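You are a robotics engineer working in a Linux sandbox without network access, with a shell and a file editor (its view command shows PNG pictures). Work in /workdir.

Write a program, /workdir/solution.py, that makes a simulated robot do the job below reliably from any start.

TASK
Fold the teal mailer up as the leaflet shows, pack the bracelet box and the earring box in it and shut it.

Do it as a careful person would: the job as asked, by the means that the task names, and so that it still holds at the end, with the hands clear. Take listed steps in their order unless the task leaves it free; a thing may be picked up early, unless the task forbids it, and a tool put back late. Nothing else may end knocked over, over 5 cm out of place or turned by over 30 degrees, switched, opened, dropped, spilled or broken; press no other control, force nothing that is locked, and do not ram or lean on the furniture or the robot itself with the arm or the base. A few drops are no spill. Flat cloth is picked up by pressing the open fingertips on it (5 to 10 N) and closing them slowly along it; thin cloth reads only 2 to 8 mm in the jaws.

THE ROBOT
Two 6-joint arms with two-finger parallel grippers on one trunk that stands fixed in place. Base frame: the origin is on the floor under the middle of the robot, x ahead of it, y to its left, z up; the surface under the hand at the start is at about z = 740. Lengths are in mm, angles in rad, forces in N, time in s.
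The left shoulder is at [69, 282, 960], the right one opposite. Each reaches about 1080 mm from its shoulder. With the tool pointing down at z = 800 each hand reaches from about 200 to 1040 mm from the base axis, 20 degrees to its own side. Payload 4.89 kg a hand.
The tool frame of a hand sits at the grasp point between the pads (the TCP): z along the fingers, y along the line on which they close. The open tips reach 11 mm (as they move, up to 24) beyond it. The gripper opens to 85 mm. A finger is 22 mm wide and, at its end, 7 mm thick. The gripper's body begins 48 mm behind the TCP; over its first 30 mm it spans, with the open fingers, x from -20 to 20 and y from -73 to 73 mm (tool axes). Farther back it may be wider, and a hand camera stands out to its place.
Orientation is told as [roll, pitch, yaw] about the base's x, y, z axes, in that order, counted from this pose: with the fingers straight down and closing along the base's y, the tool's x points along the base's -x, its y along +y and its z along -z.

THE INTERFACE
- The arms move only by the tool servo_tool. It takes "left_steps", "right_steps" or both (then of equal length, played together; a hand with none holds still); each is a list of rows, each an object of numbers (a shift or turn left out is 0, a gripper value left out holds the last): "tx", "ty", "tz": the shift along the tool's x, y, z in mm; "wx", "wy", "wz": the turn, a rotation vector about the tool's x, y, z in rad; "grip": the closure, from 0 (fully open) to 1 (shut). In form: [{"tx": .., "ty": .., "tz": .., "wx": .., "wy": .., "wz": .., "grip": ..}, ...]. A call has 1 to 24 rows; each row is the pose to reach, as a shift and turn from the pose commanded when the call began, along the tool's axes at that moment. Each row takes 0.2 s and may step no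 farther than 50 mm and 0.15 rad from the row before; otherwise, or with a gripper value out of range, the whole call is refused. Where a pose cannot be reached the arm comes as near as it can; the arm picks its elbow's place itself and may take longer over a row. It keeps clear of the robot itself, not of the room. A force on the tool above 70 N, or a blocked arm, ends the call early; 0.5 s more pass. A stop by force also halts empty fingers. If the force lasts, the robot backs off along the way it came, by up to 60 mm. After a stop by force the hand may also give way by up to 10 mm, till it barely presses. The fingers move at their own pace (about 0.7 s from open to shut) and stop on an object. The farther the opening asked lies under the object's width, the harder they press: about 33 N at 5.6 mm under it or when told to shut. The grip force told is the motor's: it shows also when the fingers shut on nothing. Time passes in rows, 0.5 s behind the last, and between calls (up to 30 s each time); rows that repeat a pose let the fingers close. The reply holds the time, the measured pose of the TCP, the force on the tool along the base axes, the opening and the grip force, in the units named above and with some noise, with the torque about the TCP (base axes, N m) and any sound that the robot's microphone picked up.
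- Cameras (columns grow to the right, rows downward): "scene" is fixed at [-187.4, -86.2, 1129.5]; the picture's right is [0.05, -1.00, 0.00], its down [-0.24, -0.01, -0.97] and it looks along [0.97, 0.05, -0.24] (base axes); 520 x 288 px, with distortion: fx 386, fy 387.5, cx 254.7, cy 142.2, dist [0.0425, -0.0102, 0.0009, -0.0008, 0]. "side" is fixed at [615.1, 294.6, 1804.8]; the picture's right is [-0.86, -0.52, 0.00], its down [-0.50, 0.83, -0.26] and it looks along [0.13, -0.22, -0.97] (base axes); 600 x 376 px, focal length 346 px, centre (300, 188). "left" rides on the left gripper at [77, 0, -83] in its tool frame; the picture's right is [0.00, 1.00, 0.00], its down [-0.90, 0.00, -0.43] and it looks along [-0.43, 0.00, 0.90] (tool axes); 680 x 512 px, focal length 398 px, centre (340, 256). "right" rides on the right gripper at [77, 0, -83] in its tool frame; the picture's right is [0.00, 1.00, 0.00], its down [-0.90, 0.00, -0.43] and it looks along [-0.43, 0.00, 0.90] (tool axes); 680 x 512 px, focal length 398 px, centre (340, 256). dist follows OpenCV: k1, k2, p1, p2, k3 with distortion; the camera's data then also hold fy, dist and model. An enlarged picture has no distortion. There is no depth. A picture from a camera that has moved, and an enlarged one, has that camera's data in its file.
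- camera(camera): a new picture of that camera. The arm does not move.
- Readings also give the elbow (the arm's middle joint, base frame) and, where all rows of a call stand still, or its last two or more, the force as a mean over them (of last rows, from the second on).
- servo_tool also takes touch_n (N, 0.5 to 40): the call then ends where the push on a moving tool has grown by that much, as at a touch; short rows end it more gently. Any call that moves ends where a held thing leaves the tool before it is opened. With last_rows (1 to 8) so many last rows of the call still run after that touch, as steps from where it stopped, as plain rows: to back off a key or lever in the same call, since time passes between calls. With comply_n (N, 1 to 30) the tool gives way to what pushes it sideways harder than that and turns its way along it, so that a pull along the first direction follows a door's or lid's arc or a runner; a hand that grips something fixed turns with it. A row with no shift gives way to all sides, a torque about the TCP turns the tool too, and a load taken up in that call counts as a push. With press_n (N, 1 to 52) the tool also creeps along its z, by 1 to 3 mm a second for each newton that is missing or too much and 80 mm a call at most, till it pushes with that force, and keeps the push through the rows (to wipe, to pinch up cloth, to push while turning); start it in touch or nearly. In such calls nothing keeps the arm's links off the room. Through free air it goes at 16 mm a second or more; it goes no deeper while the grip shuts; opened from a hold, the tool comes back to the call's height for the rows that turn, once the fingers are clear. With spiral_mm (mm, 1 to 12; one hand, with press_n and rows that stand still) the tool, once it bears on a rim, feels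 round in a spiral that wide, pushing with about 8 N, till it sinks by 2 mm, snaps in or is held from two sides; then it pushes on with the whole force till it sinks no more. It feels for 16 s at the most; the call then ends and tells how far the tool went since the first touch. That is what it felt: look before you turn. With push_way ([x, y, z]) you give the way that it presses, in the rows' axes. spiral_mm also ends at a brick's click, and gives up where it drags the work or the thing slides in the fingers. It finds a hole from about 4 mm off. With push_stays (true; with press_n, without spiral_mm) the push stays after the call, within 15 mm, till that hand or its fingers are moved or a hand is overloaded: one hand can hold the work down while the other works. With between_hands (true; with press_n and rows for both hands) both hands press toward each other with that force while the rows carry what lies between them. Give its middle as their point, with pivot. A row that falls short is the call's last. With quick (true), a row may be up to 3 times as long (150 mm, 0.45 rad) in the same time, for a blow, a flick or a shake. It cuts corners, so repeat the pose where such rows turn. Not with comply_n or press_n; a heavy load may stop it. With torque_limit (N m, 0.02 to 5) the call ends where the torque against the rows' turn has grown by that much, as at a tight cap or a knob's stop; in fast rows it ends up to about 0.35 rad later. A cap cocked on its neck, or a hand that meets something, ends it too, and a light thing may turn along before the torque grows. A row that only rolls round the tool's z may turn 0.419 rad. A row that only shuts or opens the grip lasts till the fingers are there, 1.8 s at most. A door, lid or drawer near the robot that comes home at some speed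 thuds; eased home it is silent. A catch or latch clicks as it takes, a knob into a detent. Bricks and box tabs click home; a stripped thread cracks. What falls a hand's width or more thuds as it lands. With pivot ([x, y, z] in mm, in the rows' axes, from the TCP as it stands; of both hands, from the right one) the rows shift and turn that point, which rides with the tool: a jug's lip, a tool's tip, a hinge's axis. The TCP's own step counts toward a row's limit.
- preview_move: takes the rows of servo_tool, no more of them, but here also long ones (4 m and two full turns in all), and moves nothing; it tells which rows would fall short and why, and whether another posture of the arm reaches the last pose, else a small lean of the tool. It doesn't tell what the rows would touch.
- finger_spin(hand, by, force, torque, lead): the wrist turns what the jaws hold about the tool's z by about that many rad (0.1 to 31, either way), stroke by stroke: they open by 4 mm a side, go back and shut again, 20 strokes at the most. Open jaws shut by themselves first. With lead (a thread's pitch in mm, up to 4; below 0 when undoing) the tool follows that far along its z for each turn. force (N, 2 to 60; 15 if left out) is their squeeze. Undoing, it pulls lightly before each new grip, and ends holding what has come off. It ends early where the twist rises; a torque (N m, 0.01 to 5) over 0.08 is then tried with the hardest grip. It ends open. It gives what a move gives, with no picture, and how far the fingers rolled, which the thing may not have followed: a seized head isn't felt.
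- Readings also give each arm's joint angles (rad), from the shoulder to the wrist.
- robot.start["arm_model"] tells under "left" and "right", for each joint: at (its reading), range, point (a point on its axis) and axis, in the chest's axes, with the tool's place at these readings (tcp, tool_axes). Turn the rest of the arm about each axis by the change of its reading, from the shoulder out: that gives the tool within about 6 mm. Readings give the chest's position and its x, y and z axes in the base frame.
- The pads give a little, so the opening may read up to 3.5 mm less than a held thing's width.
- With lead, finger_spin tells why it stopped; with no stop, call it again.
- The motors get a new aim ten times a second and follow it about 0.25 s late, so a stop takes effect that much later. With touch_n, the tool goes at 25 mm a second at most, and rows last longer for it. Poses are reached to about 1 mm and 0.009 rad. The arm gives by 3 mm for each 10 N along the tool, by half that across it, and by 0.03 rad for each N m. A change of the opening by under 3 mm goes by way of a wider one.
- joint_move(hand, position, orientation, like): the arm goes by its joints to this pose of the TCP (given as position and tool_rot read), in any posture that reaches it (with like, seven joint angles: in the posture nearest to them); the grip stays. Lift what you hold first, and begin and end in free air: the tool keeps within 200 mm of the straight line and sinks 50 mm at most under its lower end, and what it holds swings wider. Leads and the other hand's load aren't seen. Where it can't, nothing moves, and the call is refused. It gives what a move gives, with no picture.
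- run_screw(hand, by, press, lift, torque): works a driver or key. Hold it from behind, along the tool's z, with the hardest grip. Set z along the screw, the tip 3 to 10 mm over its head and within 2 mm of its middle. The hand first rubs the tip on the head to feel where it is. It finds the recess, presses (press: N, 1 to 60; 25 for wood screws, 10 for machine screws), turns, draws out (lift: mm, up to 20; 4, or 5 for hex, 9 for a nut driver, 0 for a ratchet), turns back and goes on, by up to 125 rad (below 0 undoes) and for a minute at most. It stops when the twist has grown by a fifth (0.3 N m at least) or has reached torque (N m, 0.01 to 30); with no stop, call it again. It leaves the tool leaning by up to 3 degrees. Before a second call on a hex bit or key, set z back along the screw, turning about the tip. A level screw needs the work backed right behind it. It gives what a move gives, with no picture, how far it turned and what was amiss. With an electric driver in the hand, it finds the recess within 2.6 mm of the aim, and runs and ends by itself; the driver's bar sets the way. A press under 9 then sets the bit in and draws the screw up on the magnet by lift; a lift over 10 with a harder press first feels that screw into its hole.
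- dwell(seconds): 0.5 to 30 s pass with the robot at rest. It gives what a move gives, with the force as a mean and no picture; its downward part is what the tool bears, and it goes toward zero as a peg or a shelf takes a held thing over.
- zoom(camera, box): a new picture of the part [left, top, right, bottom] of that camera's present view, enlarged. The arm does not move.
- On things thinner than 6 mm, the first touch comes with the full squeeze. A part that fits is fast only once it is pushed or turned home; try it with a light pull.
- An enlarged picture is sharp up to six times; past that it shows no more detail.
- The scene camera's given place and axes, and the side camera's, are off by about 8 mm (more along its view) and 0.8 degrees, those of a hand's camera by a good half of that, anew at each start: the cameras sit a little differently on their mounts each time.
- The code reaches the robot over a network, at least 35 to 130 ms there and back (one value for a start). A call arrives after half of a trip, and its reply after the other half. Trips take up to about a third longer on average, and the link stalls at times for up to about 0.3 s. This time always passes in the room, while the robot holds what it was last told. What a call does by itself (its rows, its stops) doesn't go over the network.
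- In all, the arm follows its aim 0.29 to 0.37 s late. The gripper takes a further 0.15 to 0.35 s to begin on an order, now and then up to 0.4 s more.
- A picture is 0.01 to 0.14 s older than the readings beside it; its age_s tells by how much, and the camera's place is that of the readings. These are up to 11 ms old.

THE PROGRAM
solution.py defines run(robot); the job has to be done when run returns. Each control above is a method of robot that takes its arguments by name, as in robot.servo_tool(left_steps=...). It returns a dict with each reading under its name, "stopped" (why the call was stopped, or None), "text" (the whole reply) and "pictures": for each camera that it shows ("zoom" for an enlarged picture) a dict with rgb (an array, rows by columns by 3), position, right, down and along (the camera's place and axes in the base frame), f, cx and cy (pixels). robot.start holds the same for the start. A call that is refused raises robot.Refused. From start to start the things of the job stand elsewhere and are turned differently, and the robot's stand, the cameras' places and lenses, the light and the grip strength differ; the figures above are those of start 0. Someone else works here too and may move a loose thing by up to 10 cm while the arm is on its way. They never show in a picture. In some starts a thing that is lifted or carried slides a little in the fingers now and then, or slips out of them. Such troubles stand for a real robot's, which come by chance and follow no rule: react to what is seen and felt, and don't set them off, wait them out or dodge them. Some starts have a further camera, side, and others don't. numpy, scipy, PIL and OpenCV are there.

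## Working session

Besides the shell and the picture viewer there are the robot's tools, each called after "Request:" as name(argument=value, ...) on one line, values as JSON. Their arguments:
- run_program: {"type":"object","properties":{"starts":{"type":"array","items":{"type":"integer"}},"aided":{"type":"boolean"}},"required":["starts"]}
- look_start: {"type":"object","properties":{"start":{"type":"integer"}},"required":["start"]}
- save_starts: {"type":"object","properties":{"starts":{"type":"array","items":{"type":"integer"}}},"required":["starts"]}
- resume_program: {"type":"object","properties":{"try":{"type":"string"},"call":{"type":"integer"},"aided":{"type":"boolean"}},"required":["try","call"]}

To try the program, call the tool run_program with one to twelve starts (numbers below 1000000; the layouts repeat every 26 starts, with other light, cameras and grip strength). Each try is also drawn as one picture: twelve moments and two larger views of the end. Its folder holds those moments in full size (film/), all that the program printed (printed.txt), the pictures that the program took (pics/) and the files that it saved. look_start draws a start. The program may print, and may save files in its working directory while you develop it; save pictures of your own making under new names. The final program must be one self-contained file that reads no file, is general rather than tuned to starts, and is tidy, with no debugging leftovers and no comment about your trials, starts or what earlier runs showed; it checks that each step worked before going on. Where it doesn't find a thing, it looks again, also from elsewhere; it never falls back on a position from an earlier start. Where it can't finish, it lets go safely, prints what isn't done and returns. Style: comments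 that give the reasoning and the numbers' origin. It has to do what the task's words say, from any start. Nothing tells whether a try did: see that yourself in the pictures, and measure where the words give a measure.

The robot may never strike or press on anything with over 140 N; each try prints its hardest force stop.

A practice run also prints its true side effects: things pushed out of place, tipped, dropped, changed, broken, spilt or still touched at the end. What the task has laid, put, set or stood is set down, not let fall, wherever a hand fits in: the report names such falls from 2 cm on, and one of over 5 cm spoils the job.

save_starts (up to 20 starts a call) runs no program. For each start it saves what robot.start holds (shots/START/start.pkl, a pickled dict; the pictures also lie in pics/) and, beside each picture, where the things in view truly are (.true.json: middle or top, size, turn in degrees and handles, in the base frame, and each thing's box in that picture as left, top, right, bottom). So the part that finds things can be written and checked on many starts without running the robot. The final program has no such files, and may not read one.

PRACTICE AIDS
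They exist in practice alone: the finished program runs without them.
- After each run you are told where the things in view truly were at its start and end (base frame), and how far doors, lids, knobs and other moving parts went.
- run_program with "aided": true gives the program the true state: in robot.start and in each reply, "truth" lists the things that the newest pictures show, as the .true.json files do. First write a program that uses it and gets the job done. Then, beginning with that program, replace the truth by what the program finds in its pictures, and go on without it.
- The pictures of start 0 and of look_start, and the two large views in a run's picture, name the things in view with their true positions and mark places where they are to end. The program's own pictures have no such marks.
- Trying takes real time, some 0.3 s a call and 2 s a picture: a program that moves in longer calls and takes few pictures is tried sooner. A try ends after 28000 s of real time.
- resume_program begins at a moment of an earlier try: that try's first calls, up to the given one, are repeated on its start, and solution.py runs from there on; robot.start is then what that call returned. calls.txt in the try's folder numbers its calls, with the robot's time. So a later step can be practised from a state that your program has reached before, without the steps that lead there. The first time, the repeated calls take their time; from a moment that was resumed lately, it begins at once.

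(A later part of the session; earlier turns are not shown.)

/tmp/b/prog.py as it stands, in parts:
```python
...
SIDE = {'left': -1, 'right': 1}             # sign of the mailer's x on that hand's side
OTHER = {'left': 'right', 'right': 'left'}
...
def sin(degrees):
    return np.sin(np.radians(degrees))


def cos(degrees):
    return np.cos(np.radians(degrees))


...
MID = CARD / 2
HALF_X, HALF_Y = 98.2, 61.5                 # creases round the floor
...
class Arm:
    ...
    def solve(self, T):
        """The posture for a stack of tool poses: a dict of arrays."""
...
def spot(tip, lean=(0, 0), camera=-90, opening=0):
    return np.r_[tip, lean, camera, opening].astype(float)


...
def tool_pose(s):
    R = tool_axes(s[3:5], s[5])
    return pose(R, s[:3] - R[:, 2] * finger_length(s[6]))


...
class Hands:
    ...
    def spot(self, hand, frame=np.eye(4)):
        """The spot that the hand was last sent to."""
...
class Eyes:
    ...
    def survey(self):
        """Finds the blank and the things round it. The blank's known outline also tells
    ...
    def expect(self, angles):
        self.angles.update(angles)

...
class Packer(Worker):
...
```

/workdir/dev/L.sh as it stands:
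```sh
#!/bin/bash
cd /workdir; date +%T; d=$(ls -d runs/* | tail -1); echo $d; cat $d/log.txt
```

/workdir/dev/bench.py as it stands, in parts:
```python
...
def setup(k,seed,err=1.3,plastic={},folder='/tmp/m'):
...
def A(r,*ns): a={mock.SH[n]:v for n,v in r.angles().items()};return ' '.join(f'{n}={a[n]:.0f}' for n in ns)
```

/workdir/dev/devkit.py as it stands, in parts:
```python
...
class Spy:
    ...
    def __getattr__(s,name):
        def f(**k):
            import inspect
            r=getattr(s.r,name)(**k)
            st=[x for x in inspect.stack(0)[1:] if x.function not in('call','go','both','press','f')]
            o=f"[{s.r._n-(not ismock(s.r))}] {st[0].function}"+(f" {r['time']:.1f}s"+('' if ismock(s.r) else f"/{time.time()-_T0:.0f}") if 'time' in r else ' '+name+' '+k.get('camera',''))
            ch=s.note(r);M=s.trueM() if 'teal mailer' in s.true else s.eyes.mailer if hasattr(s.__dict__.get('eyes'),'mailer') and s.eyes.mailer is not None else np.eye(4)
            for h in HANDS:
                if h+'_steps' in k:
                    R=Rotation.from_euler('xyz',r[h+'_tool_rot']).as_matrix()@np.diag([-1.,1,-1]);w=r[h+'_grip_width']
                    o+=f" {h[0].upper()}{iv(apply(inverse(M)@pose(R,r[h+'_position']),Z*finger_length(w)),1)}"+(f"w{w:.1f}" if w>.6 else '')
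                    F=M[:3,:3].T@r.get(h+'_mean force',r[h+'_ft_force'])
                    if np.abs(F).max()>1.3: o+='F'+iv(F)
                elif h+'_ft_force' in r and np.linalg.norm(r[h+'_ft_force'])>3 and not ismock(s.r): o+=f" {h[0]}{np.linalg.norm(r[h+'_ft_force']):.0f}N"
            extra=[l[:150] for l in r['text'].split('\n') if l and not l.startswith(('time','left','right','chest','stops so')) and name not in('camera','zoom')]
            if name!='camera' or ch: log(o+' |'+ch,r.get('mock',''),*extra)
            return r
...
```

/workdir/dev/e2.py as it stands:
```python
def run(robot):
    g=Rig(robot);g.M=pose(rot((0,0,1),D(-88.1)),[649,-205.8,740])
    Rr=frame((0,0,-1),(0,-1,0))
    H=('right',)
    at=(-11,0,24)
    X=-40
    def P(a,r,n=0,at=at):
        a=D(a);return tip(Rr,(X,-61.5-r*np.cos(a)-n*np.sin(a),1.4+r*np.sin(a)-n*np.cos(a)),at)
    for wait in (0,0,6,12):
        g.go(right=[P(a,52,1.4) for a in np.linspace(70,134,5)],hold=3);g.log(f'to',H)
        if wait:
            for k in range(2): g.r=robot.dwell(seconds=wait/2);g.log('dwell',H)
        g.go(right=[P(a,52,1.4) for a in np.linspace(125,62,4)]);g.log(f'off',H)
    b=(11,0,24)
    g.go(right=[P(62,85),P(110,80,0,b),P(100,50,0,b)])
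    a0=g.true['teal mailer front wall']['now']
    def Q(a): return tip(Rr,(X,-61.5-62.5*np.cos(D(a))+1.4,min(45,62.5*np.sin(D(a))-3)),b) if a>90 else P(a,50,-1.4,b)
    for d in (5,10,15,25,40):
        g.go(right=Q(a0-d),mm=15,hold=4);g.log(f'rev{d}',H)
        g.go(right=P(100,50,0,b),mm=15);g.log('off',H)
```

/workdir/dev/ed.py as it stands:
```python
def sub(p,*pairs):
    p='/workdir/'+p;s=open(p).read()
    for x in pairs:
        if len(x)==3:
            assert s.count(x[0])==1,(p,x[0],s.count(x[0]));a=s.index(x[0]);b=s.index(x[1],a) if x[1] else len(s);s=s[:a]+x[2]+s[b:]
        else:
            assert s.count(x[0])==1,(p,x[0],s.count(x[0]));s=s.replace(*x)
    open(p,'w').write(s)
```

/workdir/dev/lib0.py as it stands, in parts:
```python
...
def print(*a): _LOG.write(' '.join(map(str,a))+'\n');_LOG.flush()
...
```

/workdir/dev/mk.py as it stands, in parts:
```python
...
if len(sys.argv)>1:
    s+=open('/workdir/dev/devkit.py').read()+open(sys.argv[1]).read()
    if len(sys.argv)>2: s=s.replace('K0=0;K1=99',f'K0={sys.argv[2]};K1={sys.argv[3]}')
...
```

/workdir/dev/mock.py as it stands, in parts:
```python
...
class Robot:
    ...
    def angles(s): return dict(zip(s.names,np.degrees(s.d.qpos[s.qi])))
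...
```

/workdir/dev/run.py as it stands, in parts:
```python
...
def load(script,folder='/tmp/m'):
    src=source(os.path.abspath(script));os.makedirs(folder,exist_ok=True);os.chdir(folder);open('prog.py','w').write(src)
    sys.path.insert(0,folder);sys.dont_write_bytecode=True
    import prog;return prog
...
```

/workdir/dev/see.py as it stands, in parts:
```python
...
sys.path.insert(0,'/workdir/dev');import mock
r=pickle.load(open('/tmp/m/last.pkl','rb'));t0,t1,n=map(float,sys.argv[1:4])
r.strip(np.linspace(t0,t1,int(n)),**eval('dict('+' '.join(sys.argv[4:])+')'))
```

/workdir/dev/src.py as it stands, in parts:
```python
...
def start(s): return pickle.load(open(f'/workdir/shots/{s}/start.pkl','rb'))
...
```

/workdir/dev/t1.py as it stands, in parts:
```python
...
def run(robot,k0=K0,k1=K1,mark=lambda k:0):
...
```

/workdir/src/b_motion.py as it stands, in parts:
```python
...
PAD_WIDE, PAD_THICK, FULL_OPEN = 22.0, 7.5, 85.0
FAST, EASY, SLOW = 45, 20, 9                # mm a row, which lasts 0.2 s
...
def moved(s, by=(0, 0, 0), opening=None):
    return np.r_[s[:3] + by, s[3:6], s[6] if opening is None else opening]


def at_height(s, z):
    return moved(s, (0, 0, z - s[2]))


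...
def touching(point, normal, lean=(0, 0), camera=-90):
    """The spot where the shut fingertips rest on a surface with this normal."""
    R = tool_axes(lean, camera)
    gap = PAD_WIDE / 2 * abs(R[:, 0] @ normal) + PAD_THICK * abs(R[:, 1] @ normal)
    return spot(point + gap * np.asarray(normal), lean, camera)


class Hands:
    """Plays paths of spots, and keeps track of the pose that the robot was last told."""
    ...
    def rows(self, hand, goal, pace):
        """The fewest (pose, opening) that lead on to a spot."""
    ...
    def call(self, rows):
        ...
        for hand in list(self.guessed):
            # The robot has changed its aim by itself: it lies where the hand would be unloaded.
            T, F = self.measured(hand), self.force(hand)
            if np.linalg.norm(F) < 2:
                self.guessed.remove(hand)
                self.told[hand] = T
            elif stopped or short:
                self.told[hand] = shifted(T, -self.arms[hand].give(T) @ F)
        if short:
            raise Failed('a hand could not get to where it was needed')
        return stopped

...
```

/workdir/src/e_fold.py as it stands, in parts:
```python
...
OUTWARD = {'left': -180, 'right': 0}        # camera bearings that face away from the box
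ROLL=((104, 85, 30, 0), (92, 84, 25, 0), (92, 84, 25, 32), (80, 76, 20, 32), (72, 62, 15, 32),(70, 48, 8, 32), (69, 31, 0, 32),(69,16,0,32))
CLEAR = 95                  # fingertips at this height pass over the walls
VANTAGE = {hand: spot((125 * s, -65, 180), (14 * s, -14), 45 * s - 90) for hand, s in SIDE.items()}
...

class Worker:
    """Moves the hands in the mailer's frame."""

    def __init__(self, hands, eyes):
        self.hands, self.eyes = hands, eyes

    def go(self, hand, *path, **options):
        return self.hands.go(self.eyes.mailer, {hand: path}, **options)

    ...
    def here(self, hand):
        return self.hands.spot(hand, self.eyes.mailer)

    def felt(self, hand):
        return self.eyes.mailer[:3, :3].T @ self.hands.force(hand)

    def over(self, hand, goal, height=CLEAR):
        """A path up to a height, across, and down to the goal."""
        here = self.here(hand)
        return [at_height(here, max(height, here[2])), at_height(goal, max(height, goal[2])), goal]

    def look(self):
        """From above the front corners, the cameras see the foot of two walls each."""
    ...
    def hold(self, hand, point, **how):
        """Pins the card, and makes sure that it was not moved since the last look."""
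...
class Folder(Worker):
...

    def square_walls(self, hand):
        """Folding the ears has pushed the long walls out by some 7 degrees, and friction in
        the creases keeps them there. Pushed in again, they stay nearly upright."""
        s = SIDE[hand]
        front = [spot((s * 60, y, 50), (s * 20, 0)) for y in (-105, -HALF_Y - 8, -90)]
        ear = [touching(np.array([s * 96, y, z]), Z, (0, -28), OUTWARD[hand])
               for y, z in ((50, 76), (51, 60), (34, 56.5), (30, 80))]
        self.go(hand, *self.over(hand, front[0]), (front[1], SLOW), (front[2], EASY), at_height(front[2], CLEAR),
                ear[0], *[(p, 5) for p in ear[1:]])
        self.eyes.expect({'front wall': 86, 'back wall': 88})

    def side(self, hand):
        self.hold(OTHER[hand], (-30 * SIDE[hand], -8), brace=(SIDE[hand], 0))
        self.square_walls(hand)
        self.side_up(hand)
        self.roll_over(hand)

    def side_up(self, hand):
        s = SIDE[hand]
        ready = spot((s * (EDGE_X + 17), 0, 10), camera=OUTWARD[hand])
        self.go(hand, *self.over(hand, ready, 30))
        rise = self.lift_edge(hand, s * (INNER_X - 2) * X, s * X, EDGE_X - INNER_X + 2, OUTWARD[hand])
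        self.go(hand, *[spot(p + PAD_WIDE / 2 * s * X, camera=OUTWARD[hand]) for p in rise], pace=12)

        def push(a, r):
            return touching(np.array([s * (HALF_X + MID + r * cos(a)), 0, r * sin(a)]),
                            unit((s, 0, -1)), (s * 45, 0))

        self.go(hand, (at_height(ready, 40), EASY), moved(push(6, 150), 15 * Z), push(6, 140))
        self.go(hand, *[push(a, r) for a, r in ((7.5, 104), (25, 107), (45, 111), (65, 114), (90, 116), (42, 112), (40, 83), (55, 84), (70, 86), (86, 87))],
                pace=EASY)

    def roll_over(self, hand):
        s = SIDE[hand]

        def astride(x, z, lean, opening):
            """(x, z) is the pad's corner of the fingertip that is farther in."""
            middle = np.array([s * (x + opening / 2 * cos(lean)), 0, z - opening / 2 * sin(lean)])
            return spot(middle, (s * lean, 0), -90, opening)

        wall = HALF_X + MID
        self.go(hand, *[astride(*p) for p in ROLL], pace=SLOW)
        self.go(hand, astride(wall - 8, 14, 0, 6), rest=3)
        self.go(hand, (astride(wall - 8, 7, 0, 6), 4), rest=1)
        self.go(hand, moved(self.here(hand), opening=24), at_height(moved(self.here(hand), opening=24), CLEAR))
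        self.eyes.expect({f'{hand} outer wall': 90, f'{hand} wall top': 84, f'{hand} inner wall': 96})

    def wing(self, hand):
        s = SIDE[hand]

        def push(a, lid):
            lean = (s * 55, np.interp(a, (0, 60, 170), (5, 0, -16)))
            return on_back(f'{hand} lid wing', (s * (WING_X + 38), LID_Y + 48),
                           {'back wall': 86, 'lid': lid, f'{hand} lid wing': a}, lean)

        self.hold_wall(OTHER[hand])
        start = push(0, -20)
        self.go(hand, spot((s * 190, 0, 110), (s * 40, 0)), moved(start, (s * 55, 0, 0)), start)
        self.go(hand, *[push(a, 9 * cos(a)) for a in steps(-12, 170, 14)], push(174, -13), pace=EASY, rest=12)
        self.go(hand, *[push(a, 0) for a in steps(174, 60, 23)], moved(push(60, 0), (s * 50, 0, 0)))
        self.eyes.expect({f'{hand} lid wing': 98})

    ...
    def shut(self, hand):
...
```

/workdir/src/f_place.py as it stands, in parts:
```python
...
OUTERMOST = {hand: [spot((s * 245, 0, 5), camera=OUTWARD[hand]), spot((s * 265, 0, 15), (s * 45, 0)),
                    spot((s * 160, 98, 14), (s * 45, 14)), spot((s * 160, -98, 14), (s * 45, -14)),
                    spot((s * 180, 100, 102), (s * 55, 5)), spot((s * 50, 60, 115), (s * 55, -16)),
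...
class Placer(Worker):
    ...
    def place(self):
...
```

```bash
cd /workdir; dev/L.sh | cut -c1-200
```

```text
17:08:20
runs/026_start11
--- stage 0
[1] hold 198.4s/8 R(28.1,-8.4,6.4)F(-0,0,37) | B=80 lid=-11 
[2] hold 199.5s/12 R(28.0,-8.4,6.2)F(7,2,43) | 
   look 0.96 moved 0.2 err(-0.7,-0.2,-0.5) lid=-16/-11
[4] square_walls 205.1s/23 L(-82.1,-3.6,85.6) r44N | F=87 
[5] square_walls 209.4s/31 L(-96.2,30.7,82.9) r44N | B=92 
[6] side_up 211.4s/35 L(-245.3,-0.5,11.4)F(-0,1,-2) r43N | 
[7] lift_edge 212.5s/38 L(-243.8,-0.5,-0.0) r44N | 
[8] lift_edge 214.0s/43 L(-240.5,0.5,-0.0)F(-16,2,1) r44N | 
[9] lift_edge 216.1s/49 L(-224.3,0.5,41.5)F(-13,0,8) r43N | Li=32 Lt=11 
[10] lift_edge 218.1s/54 L(-243.6,1.0,36.7) r44N | Li=12 Lt=0 
[11] side_up 220.9s/60 L(-204.4,1.0,41.5)F(-3,-0,1) r43N | Li=53 Lt=13 
[12] side_up 225.1s/74 L(-244.1,0.3,8.5) r44N | Li=23 Lt=1 
[13] side_up 230.8s/92 L(-110.1,0.7,81.2) r43N | Li=25 Lt=3 Lo=80 LBe=89 LFe=88 
[14] fine 231.9s/95 L(-102.4,2.0,85.1)F(-2,-0,0) r44N | Lo=84 
[15] fine 233.1s/98 L(-90.4,1.2,84.7)F(-1,-0,1) r43N | Li=31 Lt=6 Lo=90 LFe=90 
[16] fine 234.8s/103 L(-105.3,2.4,77.3)w31.4F(-2,-0,0) r43N | 
[17] fine 235.9s/106 L(-94.2,2.7,72.4)w32.7F(-3,0,3) r44N | Lt=17 Li=50 
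[18] fine 237.0s/109 L(-86.4,2.5,61.1)w33.7F(-1,2,5) r44N | Lt=52 Li=51 
[19] fine 238.2s/112 L(-83.8,1.6,46.7)w32.7F(-1,-1,3) r43N | Lt=84 Li=44 
[20] fine 239.3s/116 L(-84.2,1.9,31.9)w32.4F(0,1,1) r44N | Lt=98 Li=46 
[21] fine 240.4s/119 L(-83.6,1.7,17.6)w32.4F(2,-0,2) r43N | Li=55 
[22] fine 242.7s/127 L(-95.0,3.2,16.0)w8.9F(-3,-2,6) r43N | Li=110 Lt=70 
[23] fine 244.0s/130 L(-94.8,1.8,13.3)w8.9F(-7,-4,15) r43N | Li=100 Lt=80  heard: click, click
[24] fine 246.2s/136 L(-93.9,1.4,7.0)w23.7 r44N | 
[25] fine 247.3s/139 L(-93.7,-0.8,95.6)w23.7 r43N | 
```

```bash
cd /workdir; tail -8 runs/024_start2/log.txt | cut -c1-400; tail -3 runs/024_start2/calls.txt | cut -c1-300; grep -h "short by" runs/*/log.txt runs/*/printed.txt 2>/dev/null | cut -c1-330 | head -12
```

```text
[70] look 133.5s/302 L(-124.7,-67.3,180.9) R(124.9,-68.0,181.6) | teal(416,245,742,-94,0) Lt=1 
   look 0.96 moved 1.9 err(-0.6,-0.7,0.4) 
--- stage 3
[73] hold 137.4s/309 R(29.8,-9.0,6.4)F(0,-1,34) | 
[74] hold 138.5s/312 R(29.8,-9.1,6.4)F(1,-0,43) | 
   look 0.97 moved 0.9 err(-0.9,-1.4,0.3) 
[76] ears 141.9s/319 L(-143.3,-123.9,14.4) r45N | 
EXC Failed('a hand could not get to where it was needed') ['<lambda>:1611', 'until_folded:925', 'ears:1039', 'go:866', 'go:352', 'call:400']
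74 138.5 s servo_tool
75 138.7 s camera
76 141.9 s servo_tool
right hand out of reach, approached as far as the arm can: row 7 (row 7: joint 3 at its end (1 is at the shoulder); short by 18.0 mm and 0.035 rad)
```

```bash
cd /workdir/dev && python - <<'E'
from ed import sub
sub('dev/devkit.py',("""extra=[l[:150] for l in r['text'].split('\\n') if l and not l.startswith(('time','left','right','chest','stops so')) and name""","""extra=[l[:230] for l in r['text'].split('\\n') if l and ('short by' in l or 'reach' in l or not l.startswith(('time','left','right','chest','stops so'))) and name"""))
E
cat src.py | head -40; cat p1.py; python - <<'E'
import sys,pickle,base64,zlib,numpy as np
sys.path.insert(0,'/workdir/dev');import run
P=run.load('/workdir/dev/t1.py','/tmp/b')
st=pickle.load(open('/workdir/shots/2/start.pkl','rb'))
arm=P.Arm(st['arm_model']['left'],np.array(st['chest position']));print(vars(arm))
M,*_=pickle.loads(zlib.decompress(base64.b64decode(open('/workdir/runs/024_start2/state3.txt').read())))
for tip in((-143,-124,14),(-198,-124,14),(-198,-124,30),(-198,-124,180),(-125,-65,180)):
    T=M@P.tool_pose(P.spot(tip,(-45,-14)));q=arm.solve(T);print(tip,T[:3,3].round(),{k:np.round(v,2) for k,v in q.items() if k in('slack','span','far','upright','roll','wrist','elbow')})
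E
```

```text
import glob,sys,pickle,json,time
for _f in sorted(glob.glob('/workdir/src/[a-z]_*.py')): exec(compile(open(_f).read(),_f,'exec'))
np.set_printoptions(precision=1,suppress=True,linewidth=220)
def truth(s):
    T={}
    for f in glob.glob(f'/workdir/shots/{s%26}/pics/*.true.json'):
        for t in json.load(open(f))['things']: T[t['name']]=t
    return T
def start(s): return pickle.load(open(f'/workdir/shots/{s}/start.pkl','rb'))
def pic(f): return dict(json.load(open(f[:-4]+'.json')),rgb=cv2.imread(f)[...,::-1])
def grid(ims,cols,out='/workdir/dev/a.png'):
    ims=[np.uint8(np.clip(i,0,255))[...,::-1] for i in ims]
    while len(ims)%cols: ims.append(ims[0]*0)
    cv2.imwrite(out,np.vstack([np.hstack(ims[i:i+cols]) for i in range(0,len(ims),cols)]))
def views(d,first=1):
    return [View(pic(f),f.split('_')[-1][:-4]) for f in sorted(glob.glob(d+'/pics/*t.png')) if int(f.split('/')[-1][:3])>=first]
CEN={'front wall':(0,-93),'back wall':(0,93),'lid':(0,184.3),'tuck flap':(0,272)}
for _h,_s in SIDE.items(): CEN.update({f'{_h} {n}':(_s*x,y) for n,(x,y) in {'outer wall':(129.7,0),'wall top':(164.6,0),'inner wall':(198.7,0),'front ear':(122.2,-92),'back ear':(122.2,92),'lid wing':(110.3,185.5)}.items()})
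def trueM(s):
    T=truth(s);t=T['teal mailer'];A=[(0,0,0),(0,4,0)];B=[t['centre'][:2],T['teal mailer inside']['top'][:2]]
    for n,c in CEN.items():
        if 'teal mailer '+n in T: A.append((*c,0));B.append(T['teal mailer '+n]['centre'][:2])
    r=least_squares(lambda p:(apply(flat_pose(*p),A)[:,:2]-B).ravel(),[*B[0],t['yaw']],loss='soft_l1');return flat_pose(*r.x,DESK)
def survey(d):
    V=views(d)[:6];M0,q=search_blank(V);er={h:np.zeros(8) for h in HANDS}
    M,a,q2=fit_outline(V,M0,{},(30,20,10,5,3,3),er);return V,M,er,q2
def looks(d):
    P=[(f,json.load(open(f[:-4]+'.json'))) for f in sorted(glob.glob(d+'/pics/*t.png'))];i=0
    for l in open(d+'/looks.txt'):
        L=json.loads(l);V=[]
        for h,p in zip(L['hands'],L['pos']):
            while np.abs(np.array(P[i][1]['position'])-p).max()>.11 or h not in P[i][0]: i+=1
            V.append(View(pic(P[i][0]),h,np.array(L['errors'][h])));V[-1].file=P[i][0];i+=1
        L['M']=np.array(L['M']);yield L,V
from src import *
import mock
R=pickle.load(open('/tmp/m/rec.pkl','rb'))
class O: pass
def site(s):
    L=mock.layout(s);S=Site.__new__(Site);S.inward=turn(Z,L['edge'][2])@X;S.edge=S.inward[:2]@L['edge'][:2]
    S.leaflet=flat_pose(*L['leaflet'],DESK)@flat_pose(0,-91,0);S.tray=flat_pose(*L['tray'],DESK)
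    t=drawn([rectangle(-TRAY_X,TRAY_X,-TRAY_Y,TRAY_Y)],S.tray,MAP)+drawn([rectangle(-210,210,0,200)],S.leaflet,MAP)+drawn([rectangle(-125,125,-125,125)],flat_pose(*L['cloth'],DESK),MAP)
    S.free=CELL*(ndimage.distance_transform_edt(t==0)-ndimage.distance_transform_edt(t));return S
if __name__=='__main__':
  for s in range(26):
    r=O();r.start=start(s);H=Hands(r);E=O();E.mailer=trueM(s);S=site(s);P=Placer(H,E,S);t0=time.time()
    try:
        m,y=P.work_place();G=level_poses([m],[y]);T={h:G[0]@R[h] for h in HANDS}
        full=[f(h).min() for h in HANDS for f in(lambda h:H.arms[h].margin(T[h])+10,lambda h:S.off_leaflet(H.arms[h].balls(T[h])))]+[H.apart(T).min()]
        print(s,np.int32([*G[0][:2,3],y]),end=' ')
        ro=P.route(m,y);c=S.room(spread_out(ro,RIM_POINTS)).min(1);print('room',int(c[0]),int(c.min()),end=' ')
        while len(ro)>1:
            c,n=P.best_cage(ro);E.mailer=ro[n-1];ro=P.route(m,y) if n<61 else [];print(''.join('LR'[a>0]+b[0] for a,b,_ in c.values()),n,end=' ')
    except Failed as e: print(s,e,end='')
    print(round(time.time()-t0,1))
{'base': array([ 60.1, 420. , 959.7]), 'upper': np.float64(425.04037787405105), 'fore': np.float64(391.98910489606635), 'knuckle': np.float64(100.02345000000005), 'aside': np.float64(-134.00292000000002), 'tool': np.float64(241.99625000000012), 'ranges': array([[-170.,  170.],
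       [ -95.,  112.],
       [   0.,    0.],
       [   2.,  164.],
       [ -66.,  273.],
       [-170.,  170.],
       [-175.,  175.]])}
(-143, -124, 14) [296. 413. 770.] {'slack': np.float64(666.93), 'span': np.float64(150.1), 'far': np.float64(255.48), 'upright': np.float64(0.92), 'roll': np.float64(84.58), 'wrist': array([254.6, 585.7, 935.1]), 'elbow': array([  74.2,  463.7, 1382.2])}
(-198, -124, 14) [300. 468. 770.] {'slack': np.float64(620.38), 'span': np.float64(196.65), 'far': np.float64(296.37), 'upright': np.float64(0.94), 'roll': np.float64(86.87), 'wrist': array([258.1, 640.6, 935.1]), 'elbow': array([  79.6,  492.6, 1378. ])}
(-198, -124, 30) [300. 468. 786.] {'slack': np.float64(616.19), 'span': np.float64(200.84), 'far': np.float64(296.37), 'upright': np.float64(0.94), 'roll': np.float64(86.87), 'wrist': array([258.1, 640.6, 951.1]), 'elbow': array([  71.3,  461.7, 1382.5])}
(-198, -124, 180) [300. 468. 936.] {'slack': np.float64(532.68), 'span': np.float64(284.35), 'far': np.float64(296.37), 'upright': np.float64(0.94), 'roll': np.float64(86.87), 'wrist': array([ 258.1,  640.6, 1101.1]), 'elbow': array([  20.4,  272.1, 1356.2])}
(-125, -65, 180) [354. 392. 936.] {'slack': np.float64(549.01), 'span': np.float64(268.02), 'far': np.float64(290.42), 'upright': np.float64(0.85), 'roll': np.float64(71.68), 'wrist': array([ 312.3,  564. , 1101.1]), 'elbow': array([ -29.4,  281.2, 1351.3])}
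```

```bash
cd /workdir/dev && python - <<'E'
from ed import sub
sub('src/e_fold.py',
("ROLL=((104","CLEAR = 95",""),
("    def square_walls(self, hand):","    def side_up(self, hand):",'''    def square_walls(self, hand):
        """Folding the ears has pushed the long walls out by some 7 degrees, and friction in
        the creases keeps them there. Pushed in again, they stay nearly upright."""
        s = SIDE[hand]
        front = [spot((s * 60, y, 50), (s * 20, 0)) for y in (-105, -HALF_Y - 8, -90)]
        ear = [touching(np.array([s * 96, y, z]), Z, (0, -28), OUTWARD[hand])
               for y, z in ((50, 76), (51, 60), (34, 56.5), (30, 80))]
        self.go(hand, *self.over(hand, front[0]), (front[1], SLOW), (front[2], EASY), at_height(front[2], CLEAR),
                ear[0], *[(p, 5) for p in ear[1:]])
        self.eyes.expect({'front wall': 86, 'back wall': 88})

    def side(self, hand):
        s, other = SIDE[hand], OTHER[hand]
        sprung, other_locked = (self.eyes.angles.get(f'{h} outer wall', 0) > 25 for h in (hand, other))
        if sprung and not other_locked:
            self.hold(hand, (0, -8), lean=(0, -20), height=120)
            self.square_walls(other)
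            self.look()
        self.hold(other, (-30 * s, -8), brace=(s, 0))
        if not (sprung or other_locked):
            self.square_walls(hand)
        if sprung:
            self.go(hand, *self.over(hand, astride(s, 110, 110, 45, FULL_OPEN)))
            start = (86, 82, 45, 66), (62, 70, 25, 60), (48, 54, 8, 54)
        else:
            self.side_up(hand)
            start = (104, 85, 30, 0), (92, 84, 25, 0), (92, 84, 25, 32), (80, 76, 20, 32), (72, 62, 15, 32)
        return self.roll_over(hand, start)

'''),
("    def roll_over(self, hand):","    def wing(self, hand):",'''    def roll_over(self, hand, start):
        s, inner = SIDE[hand], HALF_X + MID - 8
        self.hands.heard = ''
        self.go(hand, *[astride(s, *p) for p in (*start, (70, 48, 8, 32), (69, 31, 0, 32), (69, 16, 0, 32))], pace=SLOW)
        self.go(hand, astride(s, inner, 14, 0, 6), rest=3)
        for height in (7, 2):
            self.go(hand, (astride(s, inner, height, 0, 6), 4), rest=1)
            if self.hands.heard.count('click') >= 2:
                break
        opened = moved(self.here(hand), opening=24)
        self.go(hand, at_height(opened, 10), at_height(opened, CLEAR))
        clicked = 'click' in self.hands.heard
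        self.eyes.expect({f'{hand} {panel}': angle if clicked else 50
                          for panel, angle in (('outer wall', 90), ('wall top', 82), ('inner wall', 98))})

'''),
("class Worker:",'''def astride(side, x, z, lean, opening):
    """A spot over a side wall; (x, z) is the pad's corner of the fingertip that is farther in."""
    middle = np.array([side * (x + opening / 2 * cos(lean)), 0, z - opening / 2 * sin(lean)])
    return spot(middle, (side * lean, 0), -90, opening)


class Worker:'''))
sub('src/f_place.py',("spot((s * 160, 98, 14), (s * 45, 14)), spot((s * 160, -98, 14), (s * 45, -14)),","spot((s * 200, 124, 14), (s * 45, 14)), spot((s * 143, -124, 14), (s * 45, -14)),"))
sub('src/b_motion.py',("""        if short:
            raise""","""        if short and any(np.linalg.norm((self.told[h] - part[-1][0])[:3, 3]) > 6 for h, part in rows.items()):
            raise"""))
open('/workdir/src/h_run.py','w').write('''

def run(robot):
    hands = Hands(robot)
    eyes = Eyes(robot, hands)
    folder = Folder(hands, eyes)
    undone = ['folding the mailer', 'packing the two boxes', 'shutting the lid']
    try:
        site = eyes.survey()
        Placer(hands, eyes, site).place()
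        for step in (folder.fold_up, Packer(hands, eyes, site).pack, folder.shut_lid):
            step()
            undone.pop(0)
        print('The mailer is folded, packed and shut.')
    except (Failed, robot.Refused) as reason:
        print(f'Not done: {", ".join(undone)}; {reason}.')
''')
E
cat > b1.py <<'E'
from bench import *
def trial(seed):
    r,H,E,f,S,e=setup(5,seed,plastic={'front wall':(-3,4),'back wall':(-1,7),'lid':(-8,0)});o=''
    try:
        sq=f.square_walls;f.square_walls=lambda h:0
        f.side('left');f.look();o=A(r,'F','B','Lo','Lt','Li');f.square_walls=sq;r.peak=0
        if 'click' not in H.heard: f.side('left')
    except Exception as x: o+=repr(x)[:60]
    if seed==0: pickle.dump(r,open('/tmp/m/last.pkl','wb'));o+=f' t={r.d.time:.0f}'
    return 'click' in H.heard,o+' | '+A(r,'F','B','Lo','Lt','Li')+f' e={e[:2,3].round(1)}'
if __name__=='__main__':
  with Pool(2) as p:
    for k,x in enumerate(p.map(trial,range(int(sys.argv[1])))): print(k,*x)
E
time python b1.py 6
```

```text
0 False F=78 B=77 Lo=51 Lt=31 Li=65 t=243 | F=70 B=83 Lo=51 Lt=24 Li=59 e=[0.5 0.6]
1 False F=78 B=78 Lo=51 Lt=29 Li=67 | F=69 B=85 Lo=55 Lt=23 Li=54 e=[-1.4  1.2]
2 False F=77 B=76 Lo=51 Lt=28 Li=65 | F=67 B=83 Lo=56 Lt=22 Li=55 e=[1.3 3.1]
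3 False F=77 B=75 Lo=51 Lt=27 Li=65 | F=66 B=79 Lo=56 Lt=21 Li=53 e=[-1.   0.3]
4 False F=78 B=76 Lo=51 Lt=27 Li=65Failed('a move was stopped (row 2 (right hand): the force on | F=72 B=80 Lo=59 Lt=-3 Li=111 e=[ 1.  -1.7]
5 False F=78 B=77 Lo=51 Lt=29 Li=66 | F=71 B=83 Lo=55 Lt=23 Li=53 e=[-1.1  1.9]
real	0m49.966s
user	1m36.140s
sys	0m0.158s
```

```bash
cd /workdir/dev && cat see.py && python see.py 208 243 20
```

```text
import sys,pickle,numpy as np
sys.path.insert(0,'/workdir/dev');import mock
r=pickle.load(open('/tmp/m/last.pkl','rb'));t0,t1,n=map(float,sys.argv[1:4])
r.strip(np.linspace(t0,t1,int(n)),**eval('dict('+' '.join(sys.argv[4:])+')'))
```

View /workdir/dev/a.png

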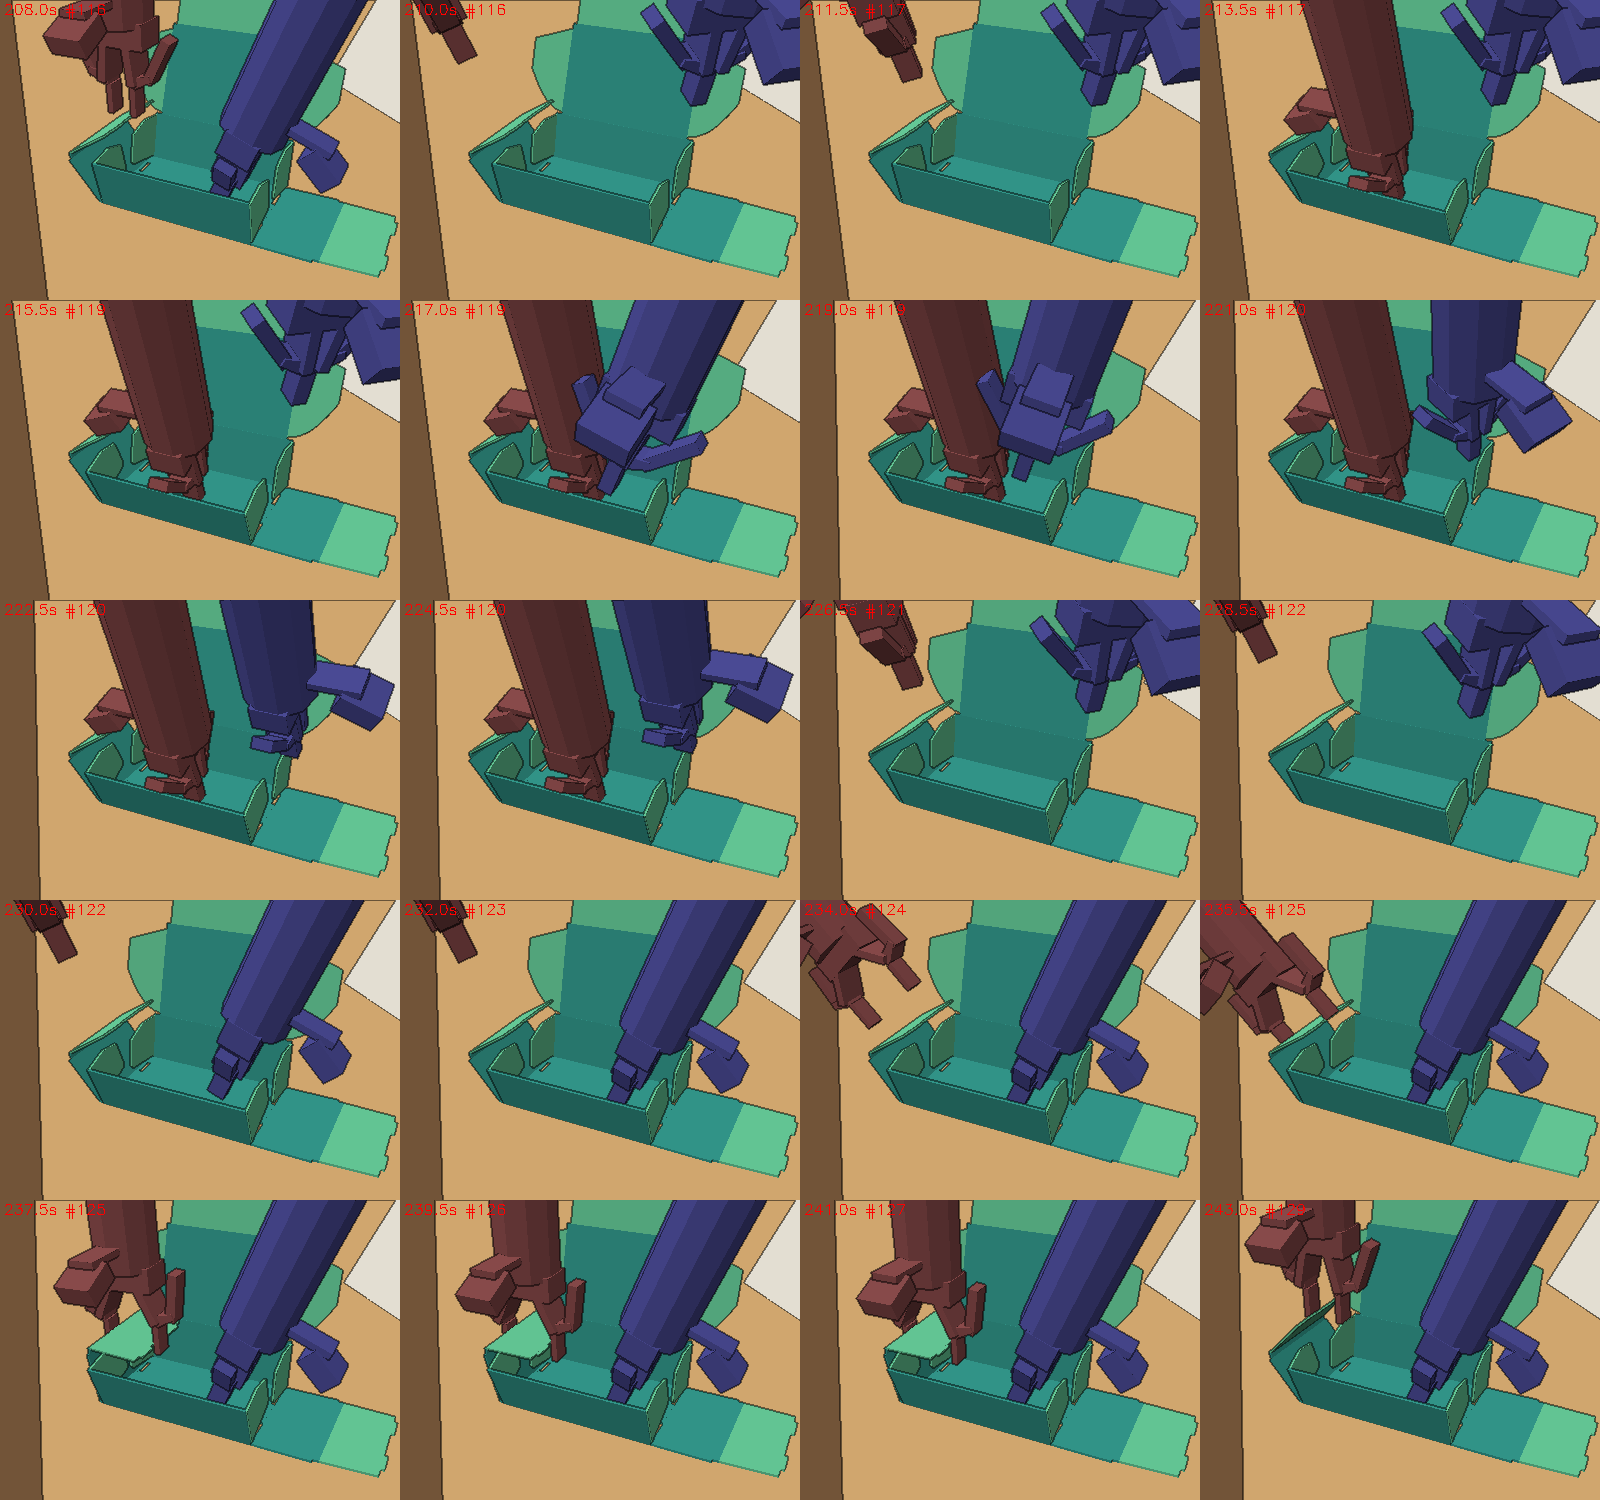

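```bash
cd /workdir/dev && python - <<'E'
from ed import sub
sub('src/e_fold.py',
("front = [spot((s * 60, y, 50), (s * 20, 0)) for y in (-105, -HALF_Y - 8, -90)]","front = [spot((s * 60, y, 50), (s * 20, 0), OUTWARD[hand]) for y in (-105, -HALF_Y - 4, -90)]"),
("self.hold(hand, (0, -8), lean=(0, -20), height=120)","self.hold(hand, (5 * s, -8), lean=(12 * s, 0), height=120)"))
E
time python b1.py 6
```

```text
0 False F=78 B=77 Lo=51 Lt=31 Li=65Failed('a move was stopped (row 2 (right hand): the force on t=241 | F=88 B=86 Lo=62 Lt=17 Li=102 e=[0.5 0.6]
1 False F=78 B=78 Lo=51 Lt=29 Li=67 | F=87 B=91 Lo=50 Lt=22 Li=66 e=[-1.4  1.2]
2 False F=77 B=76 Lo=51 Lt=28 Li=65Failed('a move was stopped (row 2 (right hand): the force on | F=86 B=87 Lo=63 Lt=17 Li=102 e=[1.3 3.1]
3 False F=77 B=75 Lo=51 Lt=27 Li=65 | F=84 B=85 Lo=50 Lt=21 Li=65 e=[-1.   0.3]
4 False F=78 B=76 Lo=51 Lt=27 Li=65Failed('a move was stopped (row 2 (right hand): the force on | F=90 B=87 Lo=63 Lt=17 Li=101 e=[ 1.  -1.7]
5 False F=78 B=77 Lo=51 Lt=29 Li=66 | F=90 B=90 Lo=50 Lt=22 Li=65 e=[-1.1  1.9]
real	0m46.604s
user	1m28.057s
sys	0m0.329s
```

```bash
cd /workdir/dev && python - <<'E'
from ed import sub
sub('src/e_fold.py',
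("astride(s, 110, 110, 45, FULL_OPEN)","astride(s, 135, 90, 50, 34)"),
("(86, 82, 45, 66), (62, 70, 25, 60), (48, 54, 8, 54)","(112, 64, 50, 34), (97, 73, 50, 34), (81, 78, 50, 34), (81, 68, 45, 34), (73, 58, 25, 34)"),
("(70, 48, 8, 32), (69, 31, 0, 32), (69, 16, 0, 32))]","(70, 48, 8, 32), (69, 31, 0, 32), (69, 16, 0, 32))]"))
s=open('/workdir/src/e_fold.py').read().replace(', 34)',', 32)');open('/workdir/src/e_fold.py','w').write(s)
E
grep -n "32)" ../src/e_fold.py | cut -c1-150; time python b1.py 6
```

```text
158:        self.hold('left', (-40, 32), brace=(0, -1))
208:            start = moved(push(-32), (0, e * 24, 0))
236:            self.go(hand, *self.over(hand, astride(s, 135, 90, 50, 32)))
237:            start = (112, 64, 50, 32), (97, 73, 50, 32), (81, 78, 50, 32), (81, 68, 45, 32), (73, 58, 25, 32)
240:            start = (104, 85, 30, 0), (92, 84, 25, 0), (92, 84, 25, 32), (80, 76, 20, 32), (72, 62, 15, 32)
261:        self.go(hand, *[astride(s, *p) for p in (*start, (70, 48, 8, 32), (69, 31, 0, 32), (69, 16, 0, 32))], pace=SLOW)
0 False F=78 B=77 Lo=51 Lt=31 Li=65 t=242 | F=88 B=86 Lo=52 Lt=34 Li=69 e=[0.5 0.6]
1 False F=78 B=78 Lo=51 Lt=29 Li=67 | F=87 B=91 Lo=52 Lt=30 Li=73 e=[-1.4  1.2]
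2 False F=77 B=76 Lo=51 Lt=28 Li=65 | F=86 B=87 Lo=52 Lt=31 Li=72 e=[1.3 3.1]
3 False F=77 B=75 Lo=51 Lt=27 Li=65 | F=84 B=85 Lo=52 Lt=30 Li=73 e=[-1.   0.3]
4 False F=78 B=76 Lo=51 Lt=27 Li=65 | F=90 B=87 Lo=52 Lt=29 Li=73 e=[ 1.  -1.7]
5 False F=78 B=77 Lo=51 Lt=29 Li=66 | F=89 B=90 Lo=52 Lt=31 Li=72 e=[-1.1  1.9]
real	0m49.667s
user	1m34.973s
sys	0m0.193s
```

```bash
cd /workdir/dev && cat > b2.py <<'E'
from bench import *
V=dict(
 a=((104,85,30,0),(92,84,25,0),(92,84,25,32),(80,76,20,32),(72,62,15,32)),
 b=((106,72,25,0),(100,70,20,0),(94,67,10,0),(92,61,5,0),(87,64,10,0),(71,66,10,32)),
 c=((106,74,25,0),(98,73,20,0),(90,68,15,0),(87,60,15,0),(86,64,15,0),(71,68,15,32)),
 d=((106,72,25,0),(100,70,20,0),(94,67,10,0),(92,58,0,0),(88,66,10,0),(72,68,10,32)),
)
def trial(a):
    v,sq,seed=a
    r,H,E,f,S,e=setup(5,seed,plastic={'front wall':(-3,4),'back wall':(-1,7),'lid':(-8,0)});o=''
    try:
        f.hold('right',(30,-8),brace=(-1,0))
        if sq: f.square_walls('left')
        P.LOW=v!='a';f.side_up('left');o=A(r,'F','B')
        for p in V[v]:
            f.go('left',P.astride(-1,*p),pace=9);o+=' |'+A(r,'Lo','Lt','Li').replace('Lo=','').replace('Lt=','').replace('Li=','')+f' {f.felt("left")[2]:.0f}N'
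        o+=' '+A(r,'F','B');f.roll_over('left',())
    except Exception as x: o+=repr(x)[:40]
    return 'click' in H.heard,o+' | '+A(r,'Lo','Lt','Li')+f' e={e[:2,3].round(1)}'
if __name__=='__main__':
  with Pool(2) as p:
    for v in sys.argv[1]:
      for sq in map(int,sys.argv[3]):
        R=p.map(trial,[(v,sq,s) for s in range(int(sys.argv[2]))]);print(v,sq,sum(x[0] for x in R))
        for k,x in enumerate(R):
            if k<2 or not x[0] and sq: print('  ',k,*x)
E
python - <<'E'
from ed import sub
sub('src/e_fold.py',("(42, 112), (40, 83), (55, 84), (70, 86), (86, 87))]","(42, 112), *(((40,67),(55,69),(70,71),(86,73)) if LOW else ((40, 83), (55, 84), (70, 86), (86, 87))))]"),("CLEAR = 95","LOW=0\nCLEAR = 95"))
E
time python b2.py bcd 6 01
```

```text
b 0 0
   0 False F=77 B=76 |91 1 -8 15N |93 5 -9 20N |96 13 -9 26N |98 18 -10 37N |104 10 -14 29N |103 44 14 8N F=70 B=70Failed('a move was stopped (row 4 (left  | Lo=105 Lt=35 Li=51 e=[0.5 0.6]
   1 False F=77 B=77 |90 -5 -0 16N |93 -3 -0 22N |96 1 3 29N |98 3 4 40N |104 -4 -0 30N |106 22 35 8N F=67 B=66Failed('a move was stopped (row 0 (left  | Lo=113 Lt=147 Li=-30 e=[-1.4  1.2]
b 1 3
   0 True F=89 B=85 |90 2 -8 15N |91 11 -11 21N |91 24 -13 28N |91 34 -17 38N |91 41 -29 32N |91 75 7 5N F=88 B=85 | Lo=90 Lt=80 Li=100 e=[0.5 0.6]
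   1 True F=87 B=91 |89 -5 -1 17N |91 0 -1 22N |91 10 1 30N |91 16 1 42N |91 18 -5 36N |91 52 39 6N F=87 B=91 | Lo=90 Lt=80 Li=101 e=[-1.4  1.2]
   2 False F=86 B=87 |91 -2 -4 16N |91 6 -6 22N |91 16 -6 29N |92 23 -7 40N |105 2 -7 29N |107 27 26 7N F=65 B=65Failed('a move was stopped (row 1 (left  | Lo=99 Lt=155 Li=-17 e=[1.3 3.1]
   3 False F=84 B=85 |90 -4 -2 14N |91 2 -3 20N |95 6 -1 27N |99 6 -0 37N |105 -2 -3 28N |108 20 29 7N F=64 B=63Failed('a move was stopped (row 1 (left  | Lo=95 Lt=156 Li=-14 e=[-1.   0.3]
   4 False F=88 B=86 |90 -3 -2 15N |91 4 -3 21N |91 15 -3 29N |91 21 -3 40N |101 8 -7 31N |101 34 35 7N F=72 B=71Failed('a move was stopped (row 4 (left  | Lo=103 Lt=40 Li=50 e=[ 1.  -1.7]
c 0 0
   0 False F=77 B=76 |91 1 -7 11N |95 5 -9 14N |101 5 -12 21N |106 4 -16 35N |106 4 -16 25N |106 37 8 5N F=67 B=65Failed('a move was stopped (row 1 (left  | Lo=100 Lt=157 Li=-21 e=[0.5 0.6]
   1 False F=77 B=77 |89 -5 -0 13N |94 -3 -1 16N |100 -4 -2 25N |106 -7 -5 36N |106 -7 -5 28N |107 15 33 7N F=65 B=64Failed('a move was stopped (row 4 (left  | Lo=120 Lt=99 Li=9 e=[-1.4  1.2]
c 1 2
   0 False F=89 B=85 |90 2 -8 11N |91 12 -12 16N |91 31 -24 25N |91 49 -42 37N |103 29 -37 26N |104 43 4 6N F=70 B=70Failed('a move was stopped (row 4 (left  | Lo=105 Lt=42 Li=32 e=[0.5 0.6]
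   1 True F=87 B=91 |89 -4 -1 13N |91 2 -1 17N |91 11 -4 28N |91 21 -13 43N |91 21 -13 36N |91 49 37 6N F=87 B=91 | Lo=90 Lt=80 Li=101 e=[-1.4  1.2]
   2 False F=86 B=87 |91 -2 -4 13N |91 7 -6 16N |102 2 -9 22N |107 -3 -10 33N |108 -3 -10 26N |107 23 22 5N F=63 B=63Failed('a move was stopped (row 1 (left  | Lo=99 Lt=156 Li=-17 e=[1.3 3.1]
   3 False F=84 B=85 |90 -3 -2 11N |92 3 -3 15N |102 -3 -4 22N |107 -6 -7 34N |107 -6 -7 26N |107 17 26 5N F=63 B=62Failed('a move was stopped (row 1 (left  | Lo=93 Lt=155 Li=-9 e=[-1.   0.3]
   4 False F=88 B=86 |90 -3 -2 11N |91 5 -4 16N |91 16 -9 27N |104 3 -12 36N |106 1 -11 28N |106 21 30 6N F=67 B=66Failed('a move was stopped (row 4 (left  | Lo=108 Lt=27 Li=64 e=[ 1.  -1.7]
d 0 0
   0 False F=77 B=76 |91 1 -8 15N |93 5 -9 20N |96 13 -9 26N |97 25 -11 43N |102 11 -13 26N |102 43 13 6N F=72 B=71Failed('a move was stopped (row 5 (left  | Lo=104 Lt=44 Li=37 e=[0.5 0.6]
   1 False F=77 B=77 |90 -5 -0 16N |93 -3 -0 22N |96 1 3 29N |98 6 7 46N |102 -3 1 28N |103 24 36 7N F=70 B=69Failed('a move was stopped (row 5 (left  | Lo=106 Lt=31 Li=59 e=[-1.4  1.2]
d 1 4
   0 True F=89 B=85 |90 2 -8 15N |91 11 -11 21N |91 24 -13 28N |91 38 -16 44N |91 38 -25 29N |91 72 8 4N F=88 B=85 | Lo=90 Lt=82 Li=99 e=[0.5 0.6]
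   1 True F=87 B=91 |89 -5 -1 17N |91 0 -1 22N |91 10 1 30N |91 20 2 46N |91 18 -5 32N |91 47 39 6N F=87 B=91 | Lo=90 Lt=80 Li=101 e=[-1.4  1.2]
   2 False F=86 B=87 |91 -2 -4 16N |91 6 -6 22N |91 16 -6 29N |91 27 -6 45N |104 3 -7 25N |105 26 25 6N F=68 B=67Failed('a move was stopped (row 1 (left  | Lo=97 Lt=154 Li=-13 e=[1.3 3.1]
   3 False F=84 B=85 |90 -4 -2 14N |91 2 -3 20N |95 6 -1 27N |98 9 3 43N |103 -2 -2 26N |106 19 28 6N F=65 B=64Failed('a move was stopped (row 1 (left  | Lo=92 Lt=155 Li=-9 e=[-1.   0.3]
real	2m38.980s
user	5m9.877s
sys	0m0.254s
```

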